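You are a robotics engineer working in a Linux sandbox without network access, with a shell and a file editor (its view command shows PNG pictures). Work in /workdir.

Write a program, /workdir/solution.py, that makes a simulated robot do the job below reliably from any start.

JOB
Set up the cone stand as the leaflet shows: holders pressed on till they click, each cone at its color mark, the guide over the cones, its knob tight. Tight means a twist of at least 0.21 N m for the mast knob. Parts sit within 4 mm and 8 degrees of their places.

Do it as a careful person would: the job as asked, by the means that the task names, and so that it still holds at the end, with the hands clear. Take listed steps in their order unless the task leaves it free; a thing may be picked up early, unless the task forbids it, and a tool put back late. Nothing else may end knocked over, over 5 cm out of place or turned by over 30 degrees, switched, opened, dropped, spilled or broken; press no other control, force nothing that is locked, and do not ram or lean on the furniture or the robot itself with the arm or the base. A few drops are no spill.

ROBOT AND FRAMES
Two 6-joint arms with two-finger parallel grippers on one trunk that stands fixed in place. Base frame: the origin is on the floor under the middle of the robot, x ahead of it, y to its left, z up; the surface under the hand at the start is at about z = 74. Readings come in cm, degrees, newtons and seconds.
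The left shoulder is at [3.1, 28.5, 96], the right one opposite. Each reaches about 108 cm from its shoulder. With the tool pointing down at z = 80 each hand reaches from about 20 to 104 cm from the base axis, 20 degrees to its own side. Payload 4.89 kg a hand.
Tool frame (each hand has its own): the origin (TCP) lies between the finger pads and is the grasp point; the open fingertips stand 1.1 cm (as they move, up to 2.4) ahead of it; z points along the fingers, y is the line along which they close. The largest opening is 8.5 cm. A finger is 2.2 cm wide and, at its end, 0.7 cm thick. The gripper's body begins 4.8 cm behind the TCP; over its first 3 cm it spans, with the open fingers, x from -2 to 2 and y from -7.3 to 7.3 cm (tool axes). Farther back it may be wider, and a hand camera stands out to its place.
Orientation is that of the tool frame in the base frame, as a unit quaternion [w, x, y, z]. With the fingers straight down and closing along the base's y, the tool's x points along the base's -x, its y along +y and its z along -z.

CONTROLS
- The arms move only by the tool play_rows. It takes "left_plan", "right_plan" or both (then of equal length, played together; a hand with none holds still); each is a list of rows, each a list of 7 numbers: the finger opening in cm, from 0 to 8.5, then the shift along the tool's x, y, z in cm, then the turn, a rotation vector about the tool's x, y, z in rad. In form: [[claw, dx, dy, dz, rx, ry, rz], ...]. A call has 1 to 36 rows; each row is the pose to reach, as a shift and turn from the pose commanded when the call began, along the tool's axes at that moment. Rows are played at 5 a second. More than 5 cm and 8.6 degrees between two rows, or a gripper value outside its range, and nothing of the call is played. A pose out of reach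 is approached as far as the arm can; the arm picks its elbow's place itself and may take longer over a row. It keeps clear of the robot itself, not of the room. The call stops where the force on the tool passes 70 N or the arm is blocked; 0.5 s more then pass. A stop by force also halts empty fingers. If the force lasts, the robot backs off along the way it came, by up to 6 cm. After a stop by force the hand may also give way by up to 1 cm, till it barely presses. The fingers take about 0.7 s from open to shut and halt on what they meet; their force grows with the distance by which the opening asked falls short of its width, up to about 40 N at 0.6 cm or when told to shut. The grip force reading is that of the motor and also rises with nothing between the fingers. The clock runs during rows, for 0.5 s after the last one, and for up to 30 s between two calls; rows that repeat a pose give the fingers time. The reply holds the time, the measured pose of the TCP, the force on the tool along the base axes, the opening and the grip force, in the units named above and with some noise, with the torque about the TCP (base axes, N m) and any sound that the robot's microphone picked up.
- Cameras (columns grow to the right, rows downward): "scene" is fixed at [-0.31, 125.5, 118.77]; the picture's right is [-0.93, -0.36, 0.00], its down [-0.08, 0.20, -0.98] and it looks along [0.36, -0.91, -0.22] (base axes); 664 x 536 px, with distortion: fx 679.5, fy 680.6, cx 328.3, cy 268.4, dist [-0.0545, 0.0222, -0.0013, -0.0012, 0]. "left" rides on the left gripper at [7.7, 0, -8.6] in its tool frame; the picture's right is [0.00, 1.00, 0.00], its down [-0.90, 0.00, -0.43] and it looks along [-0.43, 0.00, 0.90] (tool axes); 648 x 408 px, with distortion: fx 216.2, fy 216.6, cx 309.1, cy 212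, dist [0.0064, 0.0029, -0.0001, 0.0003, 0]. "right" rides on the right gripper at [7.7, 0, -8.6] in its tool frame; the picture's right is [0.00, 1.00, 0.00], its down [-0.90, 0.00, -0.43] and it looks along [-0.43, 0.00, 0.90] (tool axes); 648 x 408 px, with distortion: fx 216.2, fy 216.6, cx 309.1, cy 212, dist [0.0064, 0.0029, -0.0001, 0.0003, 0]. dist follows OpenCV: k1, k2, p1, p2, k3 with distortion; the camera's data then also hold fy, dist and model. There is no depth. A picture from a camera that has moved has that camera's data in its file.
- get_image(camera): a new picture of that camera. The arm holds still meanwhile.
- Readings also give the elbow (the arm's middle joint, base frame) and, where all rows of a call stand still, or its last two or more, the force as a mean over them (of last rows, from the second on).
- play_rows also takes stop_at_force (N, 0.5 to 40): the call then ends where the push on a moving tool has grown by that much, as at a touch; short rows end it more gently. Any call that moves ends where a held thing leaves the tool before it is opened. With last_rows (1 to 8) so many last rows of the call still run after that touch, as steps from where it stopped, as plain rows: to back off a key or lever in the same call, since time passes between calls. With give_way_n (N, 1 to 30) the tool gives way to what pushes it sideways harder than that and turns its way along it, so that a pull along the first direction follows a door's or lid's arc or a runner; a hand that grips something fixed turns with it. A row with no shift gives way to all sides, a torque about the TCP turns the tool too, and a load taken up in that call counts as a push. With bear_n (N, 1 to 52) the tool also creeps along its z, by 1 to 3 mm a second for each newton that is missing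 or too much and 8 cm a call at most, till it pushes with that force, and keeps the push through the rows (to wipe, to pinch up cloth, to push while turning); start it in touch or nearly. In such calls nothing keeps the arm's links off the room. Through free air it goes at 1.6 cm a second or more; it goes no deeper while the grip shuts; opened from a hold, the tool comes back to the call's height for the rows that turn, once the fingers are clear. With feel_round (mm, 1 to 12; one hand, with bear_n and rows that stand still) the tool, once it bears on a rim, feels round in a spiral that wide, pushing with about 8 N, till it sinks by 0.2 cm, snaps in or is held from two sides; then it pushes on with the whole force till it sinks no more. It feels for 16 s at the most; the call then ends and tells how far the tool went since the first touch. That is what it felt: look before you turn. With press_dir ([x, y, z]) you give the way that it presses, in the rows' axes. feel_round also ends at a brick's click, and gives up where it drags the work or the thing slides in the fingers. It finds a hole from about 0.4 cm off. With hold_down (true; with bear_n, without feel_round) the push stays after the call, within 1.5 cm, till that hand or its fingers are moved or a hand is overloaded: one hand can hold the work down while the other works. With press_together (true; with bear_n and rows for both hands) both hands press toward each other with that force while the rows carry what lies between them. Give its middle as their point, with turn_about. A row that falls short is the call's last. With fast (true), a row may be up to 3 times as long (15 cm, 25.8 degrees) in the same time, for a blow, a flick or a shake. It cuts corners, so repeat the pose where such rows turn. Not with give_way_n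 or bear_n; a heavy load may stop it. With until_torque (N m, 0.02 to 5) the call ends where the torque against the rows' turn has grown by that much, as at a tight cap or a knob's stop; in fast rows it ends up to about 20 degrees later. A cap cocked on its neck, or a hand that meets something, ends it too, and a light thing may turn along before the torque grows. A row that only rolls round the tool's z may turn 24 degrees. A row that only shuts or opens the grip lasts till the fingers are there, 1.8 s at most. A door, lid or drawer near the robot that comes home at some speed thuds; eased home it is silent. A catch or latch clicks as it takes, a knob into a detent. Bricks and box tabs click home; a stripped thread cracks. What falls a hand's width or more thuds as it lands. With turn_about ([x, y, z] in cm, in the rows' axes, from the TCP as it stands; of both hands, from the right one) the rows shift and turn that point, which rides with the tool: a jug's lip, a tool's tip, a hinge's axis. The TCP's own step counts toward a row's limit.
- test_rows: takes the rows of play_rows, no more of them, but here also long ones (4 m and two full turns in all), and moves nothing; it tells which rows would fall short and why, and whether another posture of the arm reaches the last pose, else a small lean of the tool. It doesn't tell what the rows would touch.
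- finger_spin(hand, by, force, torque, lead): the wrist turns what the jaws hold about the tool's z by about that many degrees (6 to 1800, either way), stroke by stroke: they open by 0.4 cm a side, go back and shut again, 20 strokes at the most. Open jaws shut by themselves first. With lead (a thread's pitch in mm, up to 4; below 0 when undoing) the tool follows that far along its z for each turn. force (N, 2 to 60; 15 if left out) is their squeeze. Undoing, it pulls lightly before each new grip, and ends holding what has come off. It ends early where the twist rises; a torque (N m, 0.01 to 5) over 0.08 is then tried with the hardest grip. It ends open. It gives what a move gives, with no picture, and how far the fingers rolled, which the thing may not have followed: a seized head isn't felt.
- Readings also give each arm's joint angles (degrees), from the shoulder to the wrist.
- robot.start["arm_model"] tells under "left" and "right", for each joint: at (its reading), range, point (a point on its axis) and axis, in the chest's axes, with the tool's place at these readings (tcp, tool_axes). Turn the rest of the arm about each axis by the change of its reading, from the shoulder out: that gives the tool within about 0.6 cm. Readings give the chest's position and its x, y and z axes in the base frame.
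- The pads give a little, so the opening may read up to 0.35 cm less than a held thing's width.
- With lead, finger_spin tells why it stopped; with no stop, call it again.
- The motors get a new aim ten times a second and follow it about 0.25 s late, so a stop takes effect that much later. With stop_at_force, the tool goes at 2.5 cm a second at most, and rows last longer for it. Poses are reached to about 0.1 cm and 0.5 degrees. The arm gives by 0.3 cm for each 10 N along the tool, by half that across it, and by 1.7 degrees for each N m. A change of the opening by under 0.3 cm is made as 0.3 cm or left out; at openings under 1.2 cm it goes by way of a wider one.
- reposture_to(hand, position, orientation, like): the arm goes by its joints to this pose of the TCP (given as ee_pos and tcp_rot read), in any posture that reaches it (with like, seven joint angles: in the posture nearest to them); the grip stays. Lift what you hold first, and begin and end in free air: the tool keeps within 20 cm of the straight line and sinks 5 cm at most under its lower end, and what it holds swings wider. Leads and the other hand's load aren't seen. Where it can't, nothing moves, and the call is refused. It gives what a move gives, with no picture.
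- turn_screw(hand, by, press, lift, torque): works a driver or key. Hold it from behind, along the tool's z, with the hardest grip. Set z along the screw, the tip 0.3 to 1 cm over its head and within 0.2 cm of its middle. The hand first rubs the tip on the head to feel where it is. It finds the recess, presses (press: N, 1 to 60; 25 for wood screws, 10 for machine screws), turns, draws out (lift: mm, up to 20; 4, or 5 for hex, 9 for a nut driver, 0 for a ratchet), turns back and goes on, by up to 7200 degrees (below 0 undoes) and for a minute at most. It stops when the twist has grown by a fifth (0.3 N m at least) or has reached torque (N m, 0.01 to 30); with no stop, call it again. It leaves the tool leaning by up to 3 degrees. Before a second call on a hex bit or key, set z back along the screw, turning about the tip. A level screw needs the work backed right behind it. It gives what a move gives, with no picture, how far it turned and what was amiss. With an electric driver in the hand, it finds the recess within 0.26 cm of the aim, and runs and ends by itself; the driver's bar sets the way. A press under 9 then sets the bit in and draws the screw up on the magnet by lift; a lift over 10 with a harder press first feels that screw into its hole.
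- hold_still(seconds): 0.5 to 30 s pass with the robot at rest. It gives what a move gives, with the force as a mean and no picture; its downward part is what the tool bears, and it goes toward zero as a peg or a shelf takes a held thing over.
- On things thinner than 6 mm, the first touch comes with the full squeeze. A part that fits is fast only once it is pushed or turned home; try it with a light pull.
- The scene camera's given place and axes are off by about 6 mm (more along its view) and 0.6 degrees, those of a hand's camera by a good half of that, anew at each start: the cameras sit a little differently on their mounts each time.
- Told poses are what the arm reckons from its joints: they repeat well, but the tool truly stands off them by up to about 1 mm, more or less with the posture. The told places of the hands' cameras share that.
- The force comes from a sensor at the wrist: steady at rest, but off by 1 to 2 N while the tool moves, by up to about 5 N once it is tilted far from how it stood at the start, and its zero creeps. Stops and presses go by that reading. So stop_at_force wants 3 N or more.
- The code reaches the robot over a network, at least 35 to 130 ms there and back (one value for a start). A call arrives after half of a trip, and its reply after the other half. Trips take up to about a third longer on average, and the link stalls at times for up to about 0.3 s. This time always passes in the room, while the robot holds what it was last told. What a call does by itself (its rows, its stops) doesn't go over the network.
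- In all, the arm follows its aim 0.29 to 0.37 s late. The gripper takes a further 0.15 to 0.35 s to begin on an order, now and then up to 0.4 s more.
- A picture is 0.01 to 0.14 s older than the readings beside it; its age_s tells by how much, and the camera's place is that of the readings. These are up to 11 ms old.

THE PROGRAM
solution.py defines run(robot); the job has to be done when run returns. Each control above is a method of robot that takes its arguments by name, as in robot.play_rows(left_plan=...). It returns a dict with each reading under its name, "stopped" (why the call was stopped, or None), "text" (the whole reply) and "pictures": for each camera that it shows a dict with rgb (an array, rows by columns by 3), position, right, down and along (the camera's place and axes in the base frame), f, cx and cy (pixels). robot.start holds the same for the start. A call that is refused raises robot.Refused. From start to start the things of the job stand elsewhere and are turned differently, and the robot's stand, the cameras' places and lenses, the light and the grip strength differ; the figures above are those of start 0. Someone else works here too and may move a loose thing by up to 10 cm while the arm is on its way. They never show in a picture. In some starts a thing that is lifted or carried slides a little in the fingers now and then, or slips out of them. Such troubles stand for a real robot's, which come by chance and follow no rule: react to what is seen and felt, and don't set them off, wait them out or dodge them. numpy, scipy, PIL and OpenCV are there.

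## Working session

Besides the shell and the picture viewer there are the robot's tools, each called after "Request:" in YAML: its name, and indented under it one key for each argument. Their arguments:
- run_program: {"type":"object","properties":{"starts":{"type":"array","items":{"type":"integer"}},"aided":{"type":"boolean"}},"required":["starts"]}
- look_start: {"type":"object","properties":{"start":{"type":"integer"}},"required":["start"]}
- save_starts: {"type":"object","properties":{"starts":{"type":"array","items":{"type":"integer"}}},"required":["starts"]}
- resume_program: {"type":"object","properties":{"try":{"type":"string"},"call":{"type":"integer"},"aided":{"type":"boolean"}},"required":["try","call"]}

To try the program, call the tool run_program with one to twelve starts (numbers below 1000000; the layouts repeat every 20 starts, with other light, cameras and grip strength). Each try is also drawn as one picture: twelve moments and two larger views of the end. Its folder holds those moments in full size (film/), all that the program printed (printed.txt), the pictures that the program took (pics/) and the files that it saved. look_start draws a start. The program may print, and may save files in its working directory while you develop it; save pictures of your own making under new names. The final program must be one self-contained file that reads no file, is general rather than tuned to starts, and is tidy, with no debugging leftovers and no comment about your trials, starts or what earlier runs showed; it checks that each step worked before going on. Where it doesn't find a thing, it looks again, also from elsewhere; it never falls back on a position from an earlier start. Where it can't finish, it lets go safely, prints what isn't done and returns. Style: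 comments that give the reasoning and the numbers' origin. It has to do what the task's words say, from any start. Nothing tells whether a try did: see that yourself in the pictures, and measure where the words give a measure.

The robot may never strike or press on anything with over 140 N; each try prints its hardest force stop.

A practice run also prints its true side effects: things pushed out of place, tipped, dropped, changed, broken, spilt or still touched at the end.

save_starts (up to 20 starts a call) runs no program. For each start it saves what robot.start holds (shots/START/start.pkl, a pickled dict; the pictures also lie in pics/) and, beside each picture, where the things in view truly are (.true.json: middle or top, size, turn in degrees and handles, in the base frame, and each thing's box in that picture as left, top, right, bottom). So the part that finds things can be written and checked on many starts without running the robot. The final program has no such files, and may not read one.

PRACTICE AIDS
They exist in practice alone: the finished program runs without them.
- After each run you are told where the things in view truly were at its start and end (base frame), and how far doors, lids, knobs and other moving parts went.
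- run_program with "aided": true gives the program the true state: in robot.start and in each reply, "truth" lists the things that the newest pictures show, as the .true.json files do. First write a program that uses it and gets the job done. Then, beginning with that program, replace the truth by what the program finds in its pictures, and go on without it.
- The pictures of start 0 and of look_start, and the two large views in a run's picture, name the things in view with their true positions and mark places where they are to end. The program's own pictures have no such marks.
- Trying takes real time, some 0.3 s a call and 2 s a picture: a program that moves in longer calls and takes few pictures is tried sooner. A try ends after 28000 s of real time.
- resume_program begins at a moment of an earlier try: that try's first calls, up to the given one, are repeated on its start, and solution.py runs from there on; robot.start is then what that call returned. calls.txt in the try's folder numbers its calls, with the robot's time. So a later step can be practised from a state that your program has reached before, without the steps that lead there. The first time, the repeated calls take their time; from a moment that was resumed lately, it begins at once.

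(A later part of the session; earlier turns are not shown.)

```bash
cd /workdir/dev; wc -l p*.py; cat p6_job.py
```

```text
    86 p1_geom.py
   290 p2_models.py
   354 p3_vision.py
   162 p4_hand.py
   430 p5_scene.py
   789 p6_job.py
    14 pk.py
  2125 total
# ---------------------------------------------------------------- moving the hands and the parts

HOVER = 0.4 * Z   # a part may be let go this far over the board, if the fingertips touch first


def slant(tool):
    """The cost of a hand that doesn't point straight down; near level, or one finger under the other, won't do."""
    tilt = 180 - tool.tilt
    return tilt / 50 + (tilt / 70) ** 2 if tilt < 73 and abs(tool.R[2, 1]) < 0.75 else np.inf


class Workplace:
    """Both hands over the board: getting about, looking, picking up and setting down."""

    def __init__(self, robot):
        self.hands = [Hand(robot, "left"), Hand(robot, "right")]
        self.scene = None
        self.marks = None   # the colours of the base's four marks
        self.failed = []    # tool poses at which a grip didn't work out

    def held(self, hand):
        return next((part for part in self.scene.parts if part.carrier is hand), None)

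    def nearest_hand(self, point):
        return min(self.hands, key=lambda hand: flat(point - hand.shoulder))

    # ------------------------------------------------------------ getting about

    def park(self, hand):
        goal = self.scene.berth(hand.outward)
        if np.linalg.norm(hand.pose.p - goal.p) > 2:
            self.travel(hand, goal, alone=False)

    def way_out(self, hand, tool, opening, part=None, grip=None):
        """The pose from which the hand can rise freely: the tool's own, unless the guide or a cone is over it."""
        def gap_along(tools):
            return min(self.scene.clearance(hand, tools, opening, part, grip))

        aside = [3 * Z + turn(Z, a) @ X * distance for distance in (5, 10) for a in range(0, 360, 45)]
        now = gap_along([tool])
        enough = min(2 * now, now, 0.5) - 0.1   # a part that stands in a hole has a gap below zero
        for out in (tool.shifted(shift) for shift in (0 * Z, -5 * tool.up, -10 * tool.up, -16 * tool.up, *aside)):
            above = out.shifted(Z * max(self.scene.board.p[2] + STAND_TOP + 3 - out.p[2], 0))
            if hand.reaches(out, stretch=0.995) and gap_along(line(tool, out, 1.5) + line(out, above, 2)) > enough:
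                return out
        return None

    def travel(self, hand, goal, alone=True):
        """Up, over and down, no higher than it takes to clear everything: what slips then hasn't far to fall."""
        for other in self.hands:
            if alone and other is not hand:
                self.park(other)
        part = self.held(hand)
        load = (hand.width, part, part.local) if part else (max(hand.width, hand.opening),)

        def over(pose, z):   # far out, the arm can't lift as high as near its shoulder
            raised = (pose.shifted(Z * rise) for rise in np.arange(z - pose.p[2], 0, -1.0))
            return next((tool for tool in raised if hand.reaches(tool, stretch=0.994)), pose)

        first = self.way_out(hand, hand.pose, *load) or hand.pose.shifted(-10 * hand.pose.up)
        last = self.way_out(hand, goal, *load)
        if not last:
            raise Trouble(f"no free way down for the {hand.side} hand")
        lowest = min(first.p[2], last.p[2])
        if flat(goal.p - hand.pose.p) > 3 and (not part or self.scene.one(BASE).lost):
            # An empty hand crosses above all, in case something has been moved into its way.
            lowest = self.scene.ceiling(always=True) + (part.kind.top if part else 0)
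        bends = (0, 0), (-4, 0), (4, 0), (-8, 0), (8, 0), (-16, 0), (0, -12 * hand.outward)   # the last: off the wall
        for z, bend in itertools.product(lowest + np.arange(0, 40.0), bends):
            a, b = over(first, z), over(last, z)
            via = between(a, b, 0.5)
            via = via.shifted((*bend, max(z - via.p[2], 0)))
            inward = via.p[0] - self.scene.board.p[0]
            if part and (bend[0] < 0 and inward < -6 or bend[0] > 0 and inward > 12):
                continue   # a part that fell there could roll off the table, or under the leaflet
            stops = [a, via, b] if any(bend) else [a, b]
            tools = [a] + [tool for start, end in zip(stops, stops[1:]) for tool in line(start, end, 1.5)]
            sags = (0, 0.8) if part else (0,)   # a part that slides down a little in the fingers still has to pass
            gaps = (min(self.scene.clearance(hand, [tool.shifted(-sag * Z) for tool in tools], *load)) for sag in sags)
            # The gap asked for covers the errors of the measured places and the corners that the arm cuts.
            if hand.reaches(*tools[1:], stretch=0.995) and all(least > 0.9 for least in gaps):
                for stop in (first, *stops, last, goal):
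                    if np.linalg.norm(stop.p - hand.pose.p) > 0.3 or stop is b:
                        hand.move(stop, 2.0 if part else 3.5)   # gently with a load
                return
        raise Trouble(f"no free way for the {hand.side} hand")

    def look_from(self, hand, place, yaw=0.0, lean=0.0):
        """A picture with the TCP at that place, or as near to it as the hand gets freely."""
        place = np.append(place[:2], max(place[2], self.scene.ceiling() - 1))
        ways = np.array([unit((hand.shoulder - place) * (1, 1, 0)), Z, -hand.outward * Y])   # back, up and inward
        for steps in sorted(itertools.product(range(0, 30, 3), range(0, 24, 3), range(0, 24, 4)), key=sum):
            tool = Pose(place + steps @ ways, tool_axes(yaw, lean))
            if hand.reaches(tool) and min(self.scene.clearance(hand, [tool], 8.5)) > 2:
                self.travel(hand, tool)
                return hand.look()
        raise Trouble(f"no place for the {hand.side} hand to look from")

    def look_at(self, points, count):
        """Pictures that together tell most about where the points are: unhidden, from near and from all sides."""
        scene, middle = self.scene, points.mean(0)
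        hand, options = self.nearest_hand(middle), []
        shifts = [0 * X] + [turn(Z, a) @ X * distance for distance in (9, 18) for a in range(0, 360, 45)]
        for shift, rise, yaw in itertools.product(shifts, (-1, 9), (0, 80, -80)):
            tool = Pose((*(middle + shift)[:2], scene.ceiling() + rise), tool_axes(yaw))
            if hand.reaches(tool) and min(scene.clearance(hand, [tool], 8.5)) > 2 and self.way_out(hand, tool, 8.5):
                view = hand.view_from(tool)
                rays = points - view.camera.p
                weight = view.shows(points, scene.screens() + scene.room) / np.sum(rays ** 2, 1)
                # A picture tells a point's place across its ray, the better the nearer it is.
                across = np.eye(3) - unit(rays)[:, None] * unit(rays)[..., None]
                options.append((tool, weight[:, None, None] * across))
        if len(options) < count:
            return [self.look_from(hand, middle + 9 * y * Y) for y in (1, 0, -1)]
        known, tools = 2e-5 * np.eye(3), []
        for _ in range(count):
            tool, told = options.pop(np.argmax([np.cbrt(np.linalg.det(known + told)).sum() for _, told in options]))
            known, tools = known + told, tools + [tool]
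        views = []
        for tool in sorted(tools, key=lambda tool: (round(heading(tool)), tool.p[1])):
            self.travel(hand, tool)
            views.append(hand.look())
        return views

    # ------------------------------------------------------------ finding the parts

    def survey(self):
        """Finds the board, calibrates both hand cameras on it and finds the parts."""
        for x, z in ((58, 110), (45, 115), (68, 115)):   # 35 cm over the table the two cameras see all that is in reach
            for hand in self.hands:
                hand.move(Pose((x, 24 * hand.outward, z), DOWN))
            board = find_board([hand.look() for hand in self.hands])
            if board:
                break
        else:
            raise Impasse("the board wasn't found")
        self.scene, regions, views = Scene(board), [], []
        for hand in self.hands:
            views.append(self.calibrate_camera(hand))
            regions.append(self.look_over(hand, 0))
        self.scene.find_leaflet(views + [near for _, _, (near, _, _) in regions])
        if not self.scene.take_stock(KIT, regions, enough=GOOD):
            self.restock()

    def calibrate_camera(self, hand):
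        """Finds the error of the camera's mount from the base and the guide, seen under rolls and tilts.

        Returns the first picture, which shows the middle of the board and what is behind it.
        """
        scene = self.scene
        parts = base, _ = scene.one(BASE), scene.one(GUIDE)
        before = None if base.lost else base.pose
        for attempt in range(4):
            for part in parts:
                part.lose()
            first = self.look_from(hand, scene.board @ (4, 5 * attempt * hand.outward, 28))
            if not scene.take_stock((BASE, GUIDE), [(scene.board.p, (20, 22), [first])], 2 if attempt else 1, GOOD):
                continue
            views = [self.look_from(hand, scene.board @ (x, 0, 19), yaw, lean)
                     for yaw, lean, x in ((0, -20, -1), (80, 0, -3), (0, 25, -6), (-80, 0, -3), (0, 0, -1))]
            things = [(part.kind.shape, Belief(part.pose, (1, 1, 0.3, 0.05, 0.05, 2))) for part in parts]
            mount, poses = calibrate(views, things)
            scores = [agreement(part.kind.shape, pose, [view]) for part, pose in zip(parts, poses) for view in views]
            print("  ", hand.side, mount.p, np.degrees(rotvec(mount.R)), [p.p for p in poses], np.round(scores, 2))  # DEV
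            if min(scores) > FAIR:   # else one of the two was moved between the pictures
                break
        else:
            raise Impasse("the base and the guide weren't both found")
        hand.mount = mount
        # The arms disagree by about 1 mm; the second one takes the first one's frame.
        if before and np.linalg.norm(poses[0].p - before.p) < 0.4:
            hand.bias = poses[0].p - before.p
            hand.pose = hand.pose.shifted(-hand.bias)
        for part, pose in zip(parts, poses):
            part.put(pose.shifted(-hand.bias))
        scene.board.p[2] = base.pose.p[2]
        scene.blocks[GUIDE] = GUIDE.blocks, parts[1].pose
        beside_digit = -1.5, -1.2, -0.9, 0.9, 1.2, 1.5
        patch = np.array([(MARK_X + x, y, PLATE_TOP) for x in (-0.3, 0, 0.3) for y in beside_digit])
        self.marks = [colour_at(poses[0] @ (patch + y * Y), views, ()) for y in PIN_Y]
        first.camera = first.told.shifted(-hand.bias) @ mount
        return first

    def look_over(self, hand, shift):
        """Three pictures of the hand's half of the board, as a region to search in."""
        board = self.scene.board
        views = [self.look_from(hand, board @ (x + shift, y * hand.outward, z))
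                 for x, y, z in ((-3, 17, 25), (3, 29, 33), (-3, 40, 25))]
        return board @ (0, 24 * hand.outward, 0), (22 + abs(shift), 26 + abs(shift)), views

    def look_round(self, place):
        """Pictures of what lies round a place, as a region to search in."""
        points = place + np.array([(x, y, 0) for x in range(-12, 13, 3) for y in range(-12, 13, 3)])
        points[:, 2] = np.minimum(self.scene.ground(points, KNOB), self.scene.board.p[2] + PLATE_TOP) + 1
        return place, (16, 16), self.look_at(points, 4)

    def restock(self, place=None, kinds=KIT):
        """After a change: checks the loose parts round that place and looks for the lost ones, further and further."""
        scene = self.scene
        for shift in (0, 8, -8) if place is None else (None, 0, 8, -8):
            if shift is None:
                regions = [self.look_round(place)]
            else:
                regions = [self.look_over(hand, shift) for hand in self.hands]
            for part in scene.known():
                middle, half, views = min(regions, key=lambda region: flat(region[0] - part.middle))
                near = not part.carrier and (np.abs(part.middle - middle)[:2] < half).all()
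                if near and scene.shows(part, views) and scene.track(part, views) < FAIR:
                    part.lose()
            if scene.take_stock(kinds, regions):
                return
        raise Impasse("not found: " + ", ".join(part.kind.name for part in scene.parts if part.lost))

    # ------------------------------------------------------------ choosing a grip

    def least_lift(self, hand, part, pose, tool, width):
        """How much higher than the grip asks the hand has to stay, to keep its fingertips off what lies below."""
        lift = 0.0
        while lift < 1.5:
            raised = tool.shifted(Z * lift)
            lack = 0.12 - min(min(self.scene.clearance(hand, [raised], width + more, part)) for more in (0, 1.2))
            if lack < 0.01:
                tips = pose.inv() @ raised @ [(0, 0, fingertip(width) - 0.5)]   # the pads' last half cm must hold it
                return lift if part.kind.shape.gap(tips)[0] < 0 else 0.0
            lift += max(lack, 0.15)
        return 0.0

    def best_turn(self, hand, part, pose, tool_in_part, width, mounting=False, picking=False):
        """(cost, tool in the part's frame): the part's like turn that suits the hand best at that pose.

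        A slanted or rolled hand, a stretched arm, little room and a grip that failed before all add to the cost.
        """
        kind, scene, choice = part.kind, self.scene, (np.inf, None)
        rise, stretch = (kind.clear + 2, 0.975) if mounting else (4, 0.988)
        likes = [pose @ like @ tool_in_part for like in kind.turns]
        likes = [(slant(tool) + abs(heading(tool)) / 200, tool) for tool in likes]
        for cost, tool in sorted(likes, key=lambda item: item[0]):
            if cost >= choice[0]:
                break
            if not hand.reaches(tool, stretch=stretch):
                continue
            if picking:
                lift = self.least_lift(hand, part, pose, tool, width)
                failures = sum(flat(tool.p - old.p) < 1.5 and tool.R[:, 1] @ old.R[:, 1] > 0.9 for old in self.failed)
                cost += lift + 1.5 * failures
                tool = tool.shifted(Z * lift)
            tools = [tool, tool.shifted(Z * rise / 2), tool.shifted(Z * rise), tool.shifted(-4 * tool.up)]
            if mounting and kind is KNOB:   # it has to be turned as well
                tools += [pose @ Pose(R=turn(Z, a)) @ pose.inv() @ tool for a in (-45, 45)]
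            if hand.reaches(*tools, stretch=stretch):
                room, things = scene.clearance(hand, tools, width + 1.2, part)
                stretched = max(hand.wrist(tool)[1] for tool in tools)
                cost += max(1.2 - things, 0) + np.interp(stretched, (0.8, 0.95, 1), (0, 0.45, 1.6))
                free = cost < choice[0] and room > 0.05
< truncated lines 264-525 >
...n poses)
        print("   measure", part.kind.name, round(score, 2), "moved", pose.p - part.pose.p, "top", pose @ (0, 0, part.kind.top), "yaw", round(pose.yaw, 1), "tilt", round(pose.tilt, 1), views[-1].no)  # DEV
        if score < FAINT or pose.tilt > 6:
            return 0
        if part.kind is not HOLDER:   # the base tells a holder's place better than the holder does
            part.put(pose, part.carrier)
        return score

    def in_place(self, hand, part):
        """Whether the part is seen on its seat: from where the hand is, else from the sides."""
        above = part.pose @ (0, 0, part.kind.top + 9)
        for shifts in ((), ((0, 6, 0), (0, -6, 0)), ((5, 0, 4), (-5, 0, 4))):
            views = [self.look_from(hand, above + shift) for shift in shifts] or [hand.look()]
            if (self.measure(part, views) or 0) > (FAIR if shifts else GOOD):
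                if part.kind is MAST and not self.scene.check_ends(part, views):
                    raise Trouble("it is upside down")
                return True
        return False

    def join(self, hand, part, target, seat):
        """Brings the held part into the mouth of its target; returns the force that the wrist read in free air."""
        kind = part.kind
        _, grip = self.best_turn(hand, part, self.seat_pose(part, target, seat), part.local.inv(), hand.width, True)
        if grip is None:
            raise Trouble("its place is out of reach")
        like = grip @ part.local

        def over(height, side=(0, 0, 0)):
            pose = self.seat_pose(part, target, seat)
            return (pose @ like @ part.local.inv()).shifted(pose.up * height + side)

        for tries, offset in enumerate(PECKS):
            if tries % 4 == 0:
                # What is held hides the wobbly top of the mast, so that is seen from both sides first.
                views = []
                for side in (-4, 4, 0) if target.kind in (MAST, ROD, GUIDE) else (0,):
                    tool = over(kind.clear + 1.5, side * over(0).R[:, 1])
                    room = min(self.scene.clearance(hand, [tool], hand.width, part, part.local))
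                    if not side or hand.reaches(tool, stretch=0.99) and room > 1:
                        self.travel(hand, tool)
                        views.append(hand.look())
                self.check_grip(hand, part, views[-1])
                if self.measure(target.carrier if kind is CONE else target, views) == 0:
                    self.scene.one(BASE).lose()
                    raise Trouble("the stand isn't where it was")
            hand.move(over(kind.clear + 0.3, offset), 2)
            free = hand.force
            force = 15 if kind is HOLDER else 5   # a holder drags on its pin; the other parts drop in freely
            hand.feel(over(kind.mouth - 1, offset).p - hand.pose.p, force)
            sunk = over(kind.mouth).p[2] - hand.pose.p[2]
            print("   peck", tries, "sunk", round(sunk, 2), "off", (hand.pose.p - over(kind.mouth - sunk).p)[:2], hand.force, hand.stopped and "stop")  # DEV
            if not hand.holds():
                raise Trouble("it has left the fingers")
            if sunk > 0.3:
                return free
            hand.move(hand.pose.shifted(Z * (kind.clear + 0.3 - kind.mouth + sunk)), 1)
        raise Trouble("it doesn't go in")

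    def press_home(self, hand, part, seat, free):
        """Pushes the part down to its seat (a pose), harder if need be (44 N at most); a holder has to click."""
        kind = part.kind
        hand.clicked = False
        hand.feel(-Z * (part.pose.p[2] - seat.p[2] - 0.3), kind.push)
        for force in (kind.push, kind.push, 1.2 * kind.push + 2, 1.4 * kind.push + 4):
            rows = int(7 + 5 * max(part.pose.p[2] - seat.p[2], 0))   # a second more for each cm left
            hand.press(force, [hand.pose] * rows)
            left = part.pose.p[2] - seat.p[2]
            print("   press", force, "left", part.pose.p - seat.p, hand.force, hand.clicked)  # DEV
            if left < -1.5:
                raise Trouble("it went past its seat")
            if hand.clicked if kind is HOLDER else left < 0.25 and hand.force[2] - free[2] > force / 2:
                return
        if left < kind.mouth - 1:   # it is let go where it sticks, as pulling it would lift what it sticks on
            part.lose()
        raise (Impasse if kind is HOLDER and part.lost else Trouble)(f"the {kind.name} doesn't go home")

    def tighten(self, hand, knob, guide):
        """Screws the knob down in strokes about its own axis, in small steps once the twist rises."""
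        seat = self.seat_pose(knob, guide, HUB_TOP * Z)
        axis = Pose(knob.pose.p, seat.R)
        grip = axis.inv() @ hand.pose

        def tool(a):
            return axis @ Pose(R=turn(Z, a)) @ grip

        def swung():
            return (axis.inv() @ hand.pose @ grip.inv()).yaw

        def swing_to(goal, step=8.0, **options):
            """While it grips, the tool sinks by 0.2 a turn, twice the pitch: that keeps a light push on the thread."""
            start, height = swung(), (hand.pose.p - tool(0).p) @ axis.up if hand.opening == 0 else 0
            arc = np.linspace(start, goal, int(np.ceil(abs(goal - start) / step)) + 1)[1:]
            lead = 0.2 / 360 if hand.opening == 0 else 0
            hand.play([tool(a).shifted(axis.up * (height + lead * (a - start))) for a in (*arc, goal)], **options)
            return start - swung()

        def twist():
            return (hand.torque + np.cross(hand.pose.p - axis.p, hand.force) / 100) @ axis.up

        def free(half):
            tools = [tool(a) for a in np.linspace(-half, half, 9)]
            return hand.reaches(*tools) and self.scene.clearance(hand, tools, KNOB.width + 1, knob)[0] > 1

        half = next((half for half in (80, 60) if free(half)), 45)
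        # For the later grips the fingertips stay 0.7 over the hub: lower, they would rub on its corners.
        heights = [0.7 - KNOB.tips, 0.95 - KNOB.tips]
        zero, turned, wary, firm, anew = twist(), 0, 0, 0, False
        # The thread runs with 0.03 N m for 6.3 turns; then the twist grows by 0.012 N m a degree.
        # The aim is 0.33, safely over the 0.21 that counts as tight. A weak grip may slip on the flutes
        # before that, so 20 degrees at over 0.26 do as well.
        for _ in range(10 * 180 // half + 80):
            if anew or swung() < 4 - half:
                hand.jaws(KNOB.width + 1)
                axis = axis.shifted(axis.up * ((seat.p - axis.p) @ axis.up + heights[0]))
                swing_to(half, 20, fast=True)
                zero, anew = twist(), False
                hand.jaws(0)
                if abs(hand.width - KNOB.width) > 0.5:
                    knob.lose()
                    raise Trouble("it has come off the rod")
            turned += swing_to(swung() - 4) if wary else swing_to(-half, until_torque=0.1)
            wary = 8 if hand.stopped or twist() - zero > 0.1 else max(wary - 1, 0)
            firm += twist() - zero > 0.26
            print("   turn", round(swung()), round(twist() - zero, 3), hand.width, hand.force, wary, bool(hand.stopped), round(turned), "tip", round((seat.inv() @ hand.pose @ (0, 0, fingertip(hand.width)))[2], 2))  # DEV
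            if twist() - zero > 0.33 or firm == 5:
                if turned > 6.1 * 360 or len(heights) == 1:
                    break
                heights, firm, anew = heights[1:], 0, True   # too early: a higher grip tells whether it was the hub
        else:
            knob.lose()
            raise Impasse("the knob doesn't get tight")
        # The twist has dragged the guide to the end of its play; the knob, being tight, takes it back.
        swing_to(swung() + 6, 2)
        for _ in range(5):
            seen = self.measure(guide, [hand.look()])
            askew = wrap(guide.pose.yaw - self.scene.one(BASE).pose.yaw) if seen else -3 * (twist() - zero > -0.02)
            print("   askew", askew, twist() - zero)  # DEV
            if abs(askew) < 1.5 or twist() - zero < -0.1:   # more twist than that could begin to undo it
                break
            swing_to(swung() - np.clip(askew, -5, 5), 2)

    def mount(self, part, target, seat):
        """Takes a loose part to its seat, a point in the target's frame, and looks whether it stays there."""
        print("MOUNT", part.kind.name, part.pose.p)  # DEV
        hand = self.fetch(part, self.seat_pose(part, target, seat))
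        free = self.join(hand, part, target, seat)
        if part.kind is KNOB:
            self.tighten(hand, part, target)
        else:
            self.press_home(hand, part, self.seat_pose(part, target, seat), free)
        hand.relax(free)
        part.seat = Pose(seat)   # whichever way round a square part went in, it looks the same
        part.put(target.pose @ part.seat, target)
        self.let_go(hand, part)
        if not self.in_place(hand, part) and part.kind not in (HOLDER, KNOB):   # these two were felt to be fast
            part.lose()
            raise Trouble("it isn't seen in its place")

    def look_on_seat(self, part, target, seat):
        """A part that was lost close over its seat may have dropped onto it, or be stuck on its way there."""
        scene, kind, pose = self.scene, part.kind, self.seat_pose(part, target, seat)
        _, _, views = self.look_round(pose.p)
        guesses = (pose.shifted(Z * height) for height in np.arange(0, kind.mouth + 1))
        score, seen = best(scene.refine(kind, guess, views) for guess in guesses)
        print("   on seat", round(score, 2), seen.p - pose.p)  # DEV
        if score > GOOD:
            part.put(seen)
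            seated = scene.check_ends(part, views) and np.linalg.norm(seen.p - pose.p) < 0.35
            if seated and kind not in (HOLDER, KNOB):   # these two still have to be made fast
                part.put(part.pose, target)
        if not part.mounted:
            part.seat = None

    def missing(self):
        """Looks over the stand; returns the parts that should sit loosely on it and aren't seen there."""
        scene, base = self.scene, self.scene.one(BASE)
        hand = self.nearest_hand(base.middle)
        parts = [part for kind in (GUIDE, ROD, MAST, CONE) for part in scene.all(kind) if part.mounted]
        if not parts:
            return []
        for _ in range(2):
            if base.lost:
                self.restock(base.middle, [BASE])
            views = [self.look_from(hand, base.pose @ (-8, y, STAND_TOP + 3)) for y in (14, -14)]
            if (self.measure(base, views) or 0) > FAIR:
                there = []
                for part in parts:
                    if part not in there and ((self.measure(part, views) or 0) > GOOD or self.in_place(hand, part)):
                        there += part.stack()   # what it rests on may be hidden, but has to be there too
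                return [part for part in parts if part not in there]
            base.lose()
        raise Trouble("the stand isn't where it was")

    def recover(self, part, target, seat):
        """After trouble with a part: frees the hands and finds out where everything is now."""
        self.free_hands()
        if part.lost and flat(part.pose.p - self.seat_pose(part, target, seat).p) < 7:
            part.seat = Pose(seat)
        for other in self.missing():
            other.lose()
        if part.lost and part.seat and target in self.scene.known():
            self.look_on_seat(part, target, seat)
        base = self.scene.one(BASE)
        self.restock((base if base.lost else part).middle)

    def todo(self):
        """(kind, target, seat in the target's frame) for the leaflet's steps that aren't done, in its order."""
        scene = self.scene
        base, mast, rod, guide = map(scene.one, (BASE, MAST, ROD, GUIDE))
        # Holders come from the right and cones from the left: far places first, so none is carried over another.
        holders = sorted((part for part in scene.all(HOLDER) if part.mounted), key=lambda part: part.seat.p[1])
        steps = [(HOLDER, base, (0, y, PLATE_TOP)) for y in PIN_Y]
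        steps += [(CONE, holder, (0, 0, FLANGE_TOP)) for holder in holders]
        steps += [(MAST, base, (SOCKET_X, 0, PLATE_TOP)), (ROD, mast, (0, 0, MAST_TOP - MAST_BORE)),
                  (GUIDE, rod, (0, 0, COLLAR_TOP)), (KNOB, guide, (0, 0, HUB_TOP))]
        done = [(part.kind, part.carrier, tuple(part.seat.p)) for part in scene.parts if part.mounted]
        return [step for step in steps if step not in done]

    def choose(self, kind):
        """The loose part for the next step: the nearest, or the cone that the best pairing of colours puts there."""
        parts = self.scene.loose(kind)
        if kind is not CONE:
            return min(parts, key=lambda part: flat(part.middle - self.scene.one(BASE).middle))
        marks = [self.marks[PIN_Y.index(holder.seat.p[1])] for kind, holder, _ in self.todo() if kind is CONE]

        def likeness(order):   # orange and brown have much the same hue, but orange is twice as vivid
            return sum(cone.colour @ colour for cone, colour in zip(order, marks))
        print("   colours", np.round(sorted(-likeness(o) for o in itertools.permutations(parts))[:2]))  # DEV
        return max(itertools.permutations(parts), key=likeness)[0]

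    def assemble(self):
        """Does the first step that isn't done, till none is left."""
        step, troubles = None, []
        while self.todo():
            try:
                if step:
                    self.recover(*step)
                kind, target, seat = self.todo()[0]
                step = self.choose(kind), target, np.array(seat, float)
                self.mount(*step)
                step = None
            except Trouble as trouble:
                part = step[0]
                print(f"Trouble with the {part.kind.name}: {trouble}.")
                troubles.append(part)
                if troubles.count(part) == ATTEMPTS:
                    raise Impasse(f"the {part.kind.name} couldn't be fitted") from trouble

    def retire(self):
        """Lets go of everything and takes the hands away; straight up, where no way to their corners is known."""
        if self.scene:
            with suppress(Trouble):
                self.free_hands()
            for hand in self.hands:
                try:
                    self.park(hand)
                except Trouble:
                    hand.feel(12 * Z, 10)


def run(robot):
    job, unseen = Job(robot), []
    try:
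        job.survey()
        job.assemble()
        unseen = job.missing()
    except (Trouble, Impasse) as trouble:
        print(f"Stopping: {trouble}.")
    left = [part for part in job.scene.parts[1:] if part in unseen or not part.mounted] if job.scene else None
    job.retire()
    if left == []:
        print("The stand is set up.")
    else:
        print("Not in place:", ", ".join(part.kind.name for part in left) if left else "everything")
```

```bash
cd /workdir; cat runs/049_start141/dev.txt | head -200
```

```text
   stock base 0 0.77 [60.743  1.653 74.847] 0 0 [0.77 0.4  0.42 0.39] 2
   truth base off [-2.2 -0.2 -0.1] tilt 0 at [62.9, 1.9, 78.7]
   stock guide 0 0.82 [49.852  1.758 75.844] -1 0 [0.82 0.42] 2
   twins [0.87 0.84 0.9  0.9 ]
   ends guide 0.12 2
   truth guide off [ 2.6 -0.2 -0.1] tilt 0 at [47.3, 2.0, 77.0]
   take_stock ['base', 'guide'] True 3 s
   left [-0.018  0.258  0.203] [-0.047  0.474 -0.061] [array([61.08 ,  1.938, 74.924]), array([50.245,  1.993, 75.925])] [0.8  0.81 0.86 0.84 0.88 0.8  0.89 0.94 0.87 0.8 ]
   stock base 0 0.62 [61.094  1.709 74.922] 0 0 [0.62 0.47 0.51 0.41] 11
   truth base off [-1.8 -0.2  0. ] tilt 0 at [62.9, 1.9, 78.7]
   stock guide 0 0.66 [50.46   1.721 75.919] 0 0 [0.66 0.37 0.42 0.43 0.36] 11
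   twins [0.81 0.94 0.88 0.88]
   ends guide 0.02 11
   truth guide off [ 3.2 -0.3  0. ] tilt 0 at [47.3, 2.0, 77.0]
   take_stock ['base', 'guide'] True 2 s
   right [ 0.142  0.218 -0.636] [0.019 0.133 0.341] [array([61.06 ,  1.99 , 74.958]), array([50.219,  2.041, 75.954])] [0.75 0.81 0.87 0.84 0.87 0.78 0.83 0.92 0.88 0.81]
   leaflet 0.74 (array([22.274,  7.658, -0.876]), -11)
   stock cone 0 0.93 [60.153 36.862 74.949] 0 0 [0.93 0.9  0.87 0.86 0.33 0.35 0.36] 10
   truth cone off [-0.   0.1  0. ] tilt 0 at [60.2, 36.8, 80.6]
   stock cone 0 0.9 [41.635 25.744 74.903] 0 0 [0.93 0.9  0.87 0.86 0.33 0.35 0.36] 10
   truth cone off [0. 0. 0.] tilt 0 at [41.6, 25.7, 80.6]
   stock cone 0 0.87 [47.769 38.529 74.926] 0 0 [0.93 0.9  0.87 0.86 0.33 0.35 0.36] 10
   truth cone off [-0.  0.  0.] tilt 0 at [47.8, 38.5, 80.6]
   stock cone 0 0.86 [62.2   24.153 74.922] 0 0 [0.93 0.9  0.87 0.86 0.33 0.35 0.36] 10
   truth cone off [0.  0.1 0. ] tilt 0 at [62.2, 24.1, 80.6]
   stock mast 0 0.77 [ 66.7  -20.07  74.92] -1 0 [0.39 0.41 0.42 0.39 0.38 0.77 0.44] 19
   ends True 1.38 0.2 17
   ends True 1.65 0.27 18
   truth mast off [-0.   0.1  0. ] tilt 0 at [66.7, -20.2, 81.9]
   stock rod 0 0.71 [ 66.637 -28.049  74.934] 0 0 [0.71] 19
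   truth rod off [0.  0.1 0. ] tilt 0 at [66.6, -28.2, 82.7]
   stock holder 0 0.91 [ 54.118 -28.894  74.938] 0 0 [0.35 0.91 0.88 0.84 0.4 ] 19
   truth holder off [0.  0.1 0.1] tilt 0 at [54.1, -29.0, 77.1]
   stock holder 0 0.88 [ 42.042 -26.342  74.936] 0 0 [0.35 0.91 0.88 0.84 0.4 ] 19
   truth holder off [0.  0.1 0.1] tilt 0 at [42.0, -26.4, 77.1]
   stock holder 0 0.84 [ 41.416 -34.932  74.917] 0 0 [0.35 0.91 0.88 0.84 0.4 ] 19
   truth holder off [0.  0.1 0.1] tilt 0 at [41.4, -35.0, 77.1]
   stock knob 0 0.87 [ 41.878 -19.652  74.923] 0 0 [0.41 0.87 0.48 0.39 0.4  0.35] 19
   ends False 0.01 0.24 17
   ends False -0.02 0.29 18
   ends False -0.01 0.34 19
   truth knob off [-0.  0.  0.] tilt 0 at [41.9, -19.7, 75.8]
   stock holder 3 0.64 [ 33.649 -50.395  76.388] 0 103 [0.35 0.91 0.88 0.84 0.4  0.35 0.37 0.39 0.34 0.33 0.41 0.38 0.64 0.45 0.35 0.59 0.38 0.4  0.53 0.36 0.4  0.62 0.49 0.39 0.37] 19
   truth holder off [ -5.6 -15.4  -1.2] tilt 0 at [41.4, -35.0, 77.1]
   take_stock ['cone', 'cone', 'cone'] True 141 s
SNAP mount holder call 65 cpu 157
MOUNT holder [ 54.118 -28.894  74.938]
   track holder 0.94 [ 54.142 -28.905  74.936] 0.1 0.0 20
   plan 0.13 False
   pick holder right heading 0 lean 0 tool tilt 0
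   track holder 0.87 [ 54.137 -28.926  74.939] 0.1 0.0 20
   track holder 0.78 [ 54.147 -28.944  74.941] 0.1 0.0 22
   grip holder [0.72 0.69 0.46 0.31 0.29] pad [0.017 0.023 0.003] foot [0.018 0.031 0.003] rot [-0.188  0.025  0.031] w 3.24 24
   measure base 0.74 moved [ 0.017 -0.043 -0.015] top [61.095  1.887 82.509] yaw -0.3 tilt 0.1 24
   peck 0 sunk 0.92 off [-0.    -0.019] [ 0.5 -0.1 -0.5] None
   HEARD 86 heard: snap
   press 28 left [0.03  0.018 0.017] [-4.2 -3.3 26.1] True
   measure base 0.74 moved [ 0.019 -0.005  0.002] top [61.112  1.881 82.511] yaw -0.4 tilt 0.1 25
   measure holder 0.73 moved [-0.018  0.031 -0.012] top [61.164 13.163 81.012] yaw -0.4 tilt 0.1 25
SNAP mount holder call 92 cpu 160
MOUNT holder [ 42.042 -26.342  74.936]
   track holder 0.94 [ 42.03  -26.339  74.934] 0.1 0.0 26
   plan 0.19 False
   pick holder right heading 0 lean 0 tool tilt 0
   track holder 0.86 [ 42.041 -26.345  74.935] 0.1 0.0 26
   track holder 0.79 [ 42.072 -26.343  74.923] 0.1 0.0 28
   grip holder [0.73 0.74 0.46 0.32 0.26] pad [-0.083  0.015  0.179] foot [-0.001  0.028  0.177] rot [-0.322  1.976  0.025] w 3.17 30
   measure base 0.78 moved [-0.036  0.03   0.002] top [61.074  1.909 82.513] yaw -0.3 tilt 0.1 30
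   peck 0 sunk 1.02 off [ 0.02  -0.054] [ 0.9 -0.2 -0.8] None
   HEARD 113 heard: snap
   press 28 left [ 0.037  0.088 -0.151] [-3.1 -2.7 27.9] True
   measure base 0.77 moved [ 0.005 -0.015  0.021] top [61.079  1.894 82.534] yaw -0.4 tilt 0.1 31
   measure holder 0.83 moved [-0.048  0.071 -0.007] top [61.056  5.717 81.032] yaw -0.4 tilt 0.1 31
SNAP mount holder call 119 cpu 162
MOUNT holder [ 41.416 -34.932  74.917]
   track holder 0.92 [ 41.397 -34.934  74.914] 0.1 0.0 32
   plan 0.19 False
   pick holder right heading 0 lean 0 tool tilt 0
   track holder 0.86 [ 41.39  -34.962  74.94 ] 0.1 0.0 32
   track holder 0.8 [ 41.407 -34.958  74.933] 0.2 0.0 34
   grip holder [0.33 0.37 0.19 0.51 0.53] pad [0.036 0.009 1.335] foot [0.238 0.015 1.319] rot [-0.156  4.762  0.039] w 2.88 36
   measure base 0.37 moved [ 0.25  -0.053  0.004] top [61.328  1.84  82.538] yaw -0.9 tilt 0.1 36
   peck 0 sunk 0.11 off [0.014 0.022] [ 1.3 -0.5  0.9] stop
   peck 1 sunk 0.1 off [ 0.144 -0.018] [ 1.1 -0.7  0.8] stop
   peck 2 sunk 0.11 off [0.074 0.102] [0.7 0.2 0.5] stop
   peck 3 sunk 0.09 off [-0.086  0.122] [0.5 0.7 0.9] stop
   grip holder [0.62 0.61 0.34 0.22 0.2 ] pad [ 0.001  0.008 -0.002] foot [ 0.002  0.021 -0.002] rot [-0.192  0.013  0.095] w 2.88 37
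   measure base 0.41 moved [ 0.077  0.051 -0.005] top [61.406  1.892 82.533] yaw -0.7 tilt 0.1 37
   peck 4 sunk 0.09 off [-0.117 -0.015] [0.9 0.  0.5] stop
   peck 5 sunk 0.1 off [-0.037 -0.075] [ 1.1 -0.3  1.2] stop
   peck 6 sunk 0.1 off [ 0.083 -0.105] [0.3 0.3 0.4] stop
   peck 7 sunk 0.12 off [ 0.273 -0.025] [0.9 0.3 0.8] stop
   grip holder [0.55 0.65 0.36 0.26 0.23] pad [-0.027  0.018 -0.07 ] foot [ 0.107  0.054 -0.085] rot [-0.518  2.049  0.288] w 2.88 38
   measure base 0.44 moved [ 0.052 -0.038 -0.006] top [61.458  1.854 82.527] yaw -0.3 tilt 0.1 38
   peck 8 sunk 0.04 off [0.334 0.116] [0.4 0.3 1. ] stop
   peck 9 sunk 0.03 off [0.144 0.206] [ 1.  -0.3  1.7] stop
   peck 10 sunk 0.03 off [0.054 0.286] [ 1.1 -0.1  0.7] stop
   peck 11 sunk 0.01 off [-0.156  0.236] [1.4 1.  1.3] stop
   grip holder [0.64 0.73 0.4  0.37 0.23] pad [-0.043  0.004 -0.002] foot [ 0.11   0.021 -0.024] rot [-0.233  2.408  0.205] w 2.88 39
   measure base 0.43 moved [ 0.024  0.03  -0.009] top [61.482  1.884 82.517] yaw -0.2 tilt 0.1 39
   peck 12 sunk -0.01 off [-0.232  0.151] [0.3 0.2 0.7] stop
   peck 13 sunk 0.0 off [-0.272 -0.009] [0.9 0.1 0.5] stop
   peck 14 sunk 0.0 off [-0.182 -0.159] [0.7 0.5 1.5] stop
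   peck 15 sunk -0.01 off [-0.122 -0.199] [ 0.5 -0.2  1.4] stop
   grip holder [0.8  0.69 0.4  0.23 0.22] pad [ 0.006  0.003 -0.006] foot [ 0.008  0.009 -0.007] rot [-0.097  0.028  0.019] w 2.88 40
   measure base 0.45 moved [ 0.001 -0.033 -0.009] top [61.483  1.851 82.509] yaw -0.2 tilt 0.1 40
   peck 16 sunk -0.01 off [ 0.002 -0.304] [1.1 0.5 1.5] stop
   peck 17 sunk 0.02 off [ 0.162 -0.244] [1.2 0.8 0.5] stop
   peck 18 sunk 0.02 off [ 0.222 -0.114] [ 0.6 -0.6  0.9] stop
   peck 19 sunk 0.02 off [0.402 0.016] [ 1.7 -0.2  1.4] stop
   grip holder [0.53 0.72 0.37 0.17 0.22] pad [-0.021 -0.005 -0.088] foot [ 0.19   0.007 -0.127] rot [-0.147  3.351  0.257] w 2.88 41
   measure base 0.45 moved [-0.013  0.177 -0.011] top [61.471  2.028 82.498] yaw -0.2 tilt 0.1 41
   peck 20 sunk -0.08 off [0.432 0.195] [ 1.6  0.2 -0.2] stop
   peck 21 sunk -0.08 off [0.342 0.225] [0.8 0.6 1.1] stop
   peck 22 sunk 0.93 off [0.232 0.425] [-0.8  1.6  1.5] None
   HEARD 221 heard: snap
   press 28 left [ 0.204  0.474 -0.061] [-7.2 -2.5 28. ] True
   measure base 0.78 moved [0.044 0.464 0.015] top [61.514  2.49  82.513] yaw -0.2 tilt 0.1 42
   measure holder 0.82 moved [ 0.004  0.018 -0.009] top [61.507 -1.24  80.998] yaw -0.2 tilt 0.1 42
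SNAP mount holder call 228 cpu 165
MOUNT holder [ 33.649 -50.395  76.388]
Trouble with the holder: the right hand fell short.
SNAP free_hands  call 238 cpu 165
   track holder 0.25 [ 33.587 -50.361  76.583] 1.1 104.8 48
   take_stock ['holder'] False 48 s
   unfound holder [([61.9, -41.1, 76.9], 20), ([61.5, -1.3, 78.8], 0), ([61.4, 6.3, 78.8], 0), ([61.5, 13.7, 78.7], 0)]
   track base 0.84 [61.57   2.491 74.83 ] -0.1 0.0 51
   track guide 0.78 [50.339  1.992 75.883] -0.4 0.0 51
   twins [0.81 0.7  0.69 0.71]
   ends guide 0.13 51
   track cone 0.85 [62.256 24.148 74.896] 0.1 0.0 51
   track cone 0.8 [47.792 38.55  74.912] 0.1 0.0 51
   track cone 0.79 [41.644 25.71  74.909] 0.3 0.0 51
   track cone 0.92 [60.198 36.875 74.929] 0.1 0.0 51
   track mast 0.84 [ 66.703 -20.061  74.923] -1.1 0.1 54
   ends True 1.42 0.33 52
   ends True 1.67 0.4 53
   track rod 0.8 [ 66.62  -28.03   74.933] 0.0 0.2 54
   retilt 0.85 0 0.85 0
   track knob 0.85 [ 41.901 -19.648  74.921] 0.1 0.0 54
   ends False -0.03 0.43 52
   ends False 0.02 0.48 53
   ends False -0.03 0.53 54
   stock holder 3 0.6 [ 61.913 -40.122  74.848] -90 22 [0.39 0.37 0.57 0.55 0.34 0.37 0.51 0.35 0.41 0.42 0.38 0.6  0.37 0.37] 54
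   truth holder off [0.  0.1 0. ] tilt 20 at [61.9, -41.1, 76.9]
   take_stock ['holder'] True 141 s
SNAP mount holder call 278 cpu 365
MOUNT holder [ 61.913 -40.122  74.848]
   track holder 0.66 [ 61.938 -40.345  74.759] -89.9 19.6 57
   plan 0.93 False
   pick holder right heading 32 lean 10 tool tilt 17
   track holder 0.67 [ 61.938 -40.329  74.775] -89.9 19.8 57
   track holder 0.71 [ 61.938 -40.307  74.778] -88.4 19.8 59
   grip holder [0.76 0.69 0.61 0.37 0.28] pad [-0.015  0.019 -0.01 ] foot [-0.015  0.026 -0.01 ] rot [-0.118 -0.001 -0.169] w 3.24 61
   measure base 0.69 moved [-0.099  0.087  0.015] top [61.471  2.579 82.445] yaw -0.1 tilt 0.0 61
   peck 0 sunk 0.96 off [ 0.016 -0.064] [-0.4 -1.7 -0.7] None
   HEARD 308 heard: snap
   press 28 left [ 0.069 -0.1   -0.015] [-9.1 -7.8 28.7] True
   measure base 0.7 moved [ 0.011 -0.     0.021] top [61.48   2.578 82.466] yaw -0.0 tilt 0.0 62
   measure holder 0.8 moved [ 0.024 -0.076  0.   ] top [61.497 -8.749 80.966] yaw -0.0 tilt 0.0 62
   colours [-10830.  -8612.]
SNAP mount cone call 314 cpu 368
MOUNT cone [47.792 38.55  74.912]
   track cone 0.92 [47.846 38.557 74.907] 0.1 0.0 63
   plan 0.09 False
   pick cone left heading 0 lean 0 tool tilt 0
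   track cone 0.91 [47.847 38.534 74.899] 0.0 0.0 63
   track cone 0.89 [47.822 38.544 74.92 ] 0.0 0.0 65
   grip cone [0.81 0.74 0.52 0.49 0.4 ] pad [-0.005  0.015 -0.005] foot [-0.005 -0.066 -0.006] rot [0.525 0.002 0.037] w 4.25 67
   measure base 0.78 moved [-0.009 -0.005  0.001] top [61.472  2.57  82.467] yaw -0.1 tilt 0.0 67
   peck 0 sunk 1.0 off [-0.011  0.035] [ 0.2 -0.4 -0.4] None
   press 8 left [ 0.101 -0.027  0.062] [0.4 0.1 7.4] False
   measure base 0.78 moved [ 0.014 -0.002  0.006] top [61.487  2.565 82.473] yaw 0.0 tilt 0.0 68
   measure cone 0.84 moved [-0.003  0.008  0.015] top [61.502 -8.682 88.379] yaw 0.0 tilt 0.1 68
   colours [-9666. -6890.]
SNAP mount cone call 342 cpu 371
MOUNT cone [62.256 24.148 74.896]
   track cone 0.9 [62.264 24.116 74.899] 0.1 0.0 69
   plan 0.23 False
   pick cone left heading 0 lean 0 tool tilt 0
   track cone 0.9 [62.237 24.143 74.932] 0.1 0.0 69
   track cone 0.87 [62.22  24.122 74.937] 0.1 0.0 71
   grip cone [0.87 0.77 0.5  0.44 0.38] pad [-0.008  0.01   0.007] foot [-0.012  0.044  0.007] rot [-0.218 -0.023  0.02 ] w 4.28 73
   measure base 0.77 moved [-0.037 -0.053 -0.003] top [61.45   2.513 82.47 ] yaw -0.1 tilt 0.0 73
   peck 0 sunk 1.03 off [-0.043 -0.007] [-0.1 -0.6 -0.6] None
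   press 8 left [ 0.037 -0.004  0.043] [-1.3  0.4  6.7] False
   measure base 0.78 moved [ 0.019  0.004 -0.003] top [61.47   2.516 82.467] yaw -0.1 tilt 0.0 74
   measure cone 0.86 moved [-0.102 -0.022  0.013] top [61.354 -1.275 88.377] yaw -0.1 tilt 0.1 74
   colours [-8027.  1205.]
SNAP mount cone call 368 cpu 373
MOUNT cone [41.644 25.71  74.909]
   track cone 0.93 [41.665 25.774 74.907] 0.3 0.0 75
   plan 0.23 False
   pick cone left heading 0 lean 0 tool tilt 0
   track cone 0.92 [41.657 25.776 74.913] 0.3 0.0 75
   track cone 0.88 [41.658 25.775 74.923] 0.3 0.0 77
Trouble with the cone: stopped in row 8 (left hand): the held thing left the tool.
SNAP free_hands  call 382 cpu 375
   measure base 0.82 moved [0.062 0.05  0.001] top [61.533  2.566 82.468] yaw 0.2 tilt 0.1 80
   measure base 0.83 moved [-0.001  0.     0.   ] top [61.534  2.565 82.469] yaw 0.2 tilt 0.1 80
```

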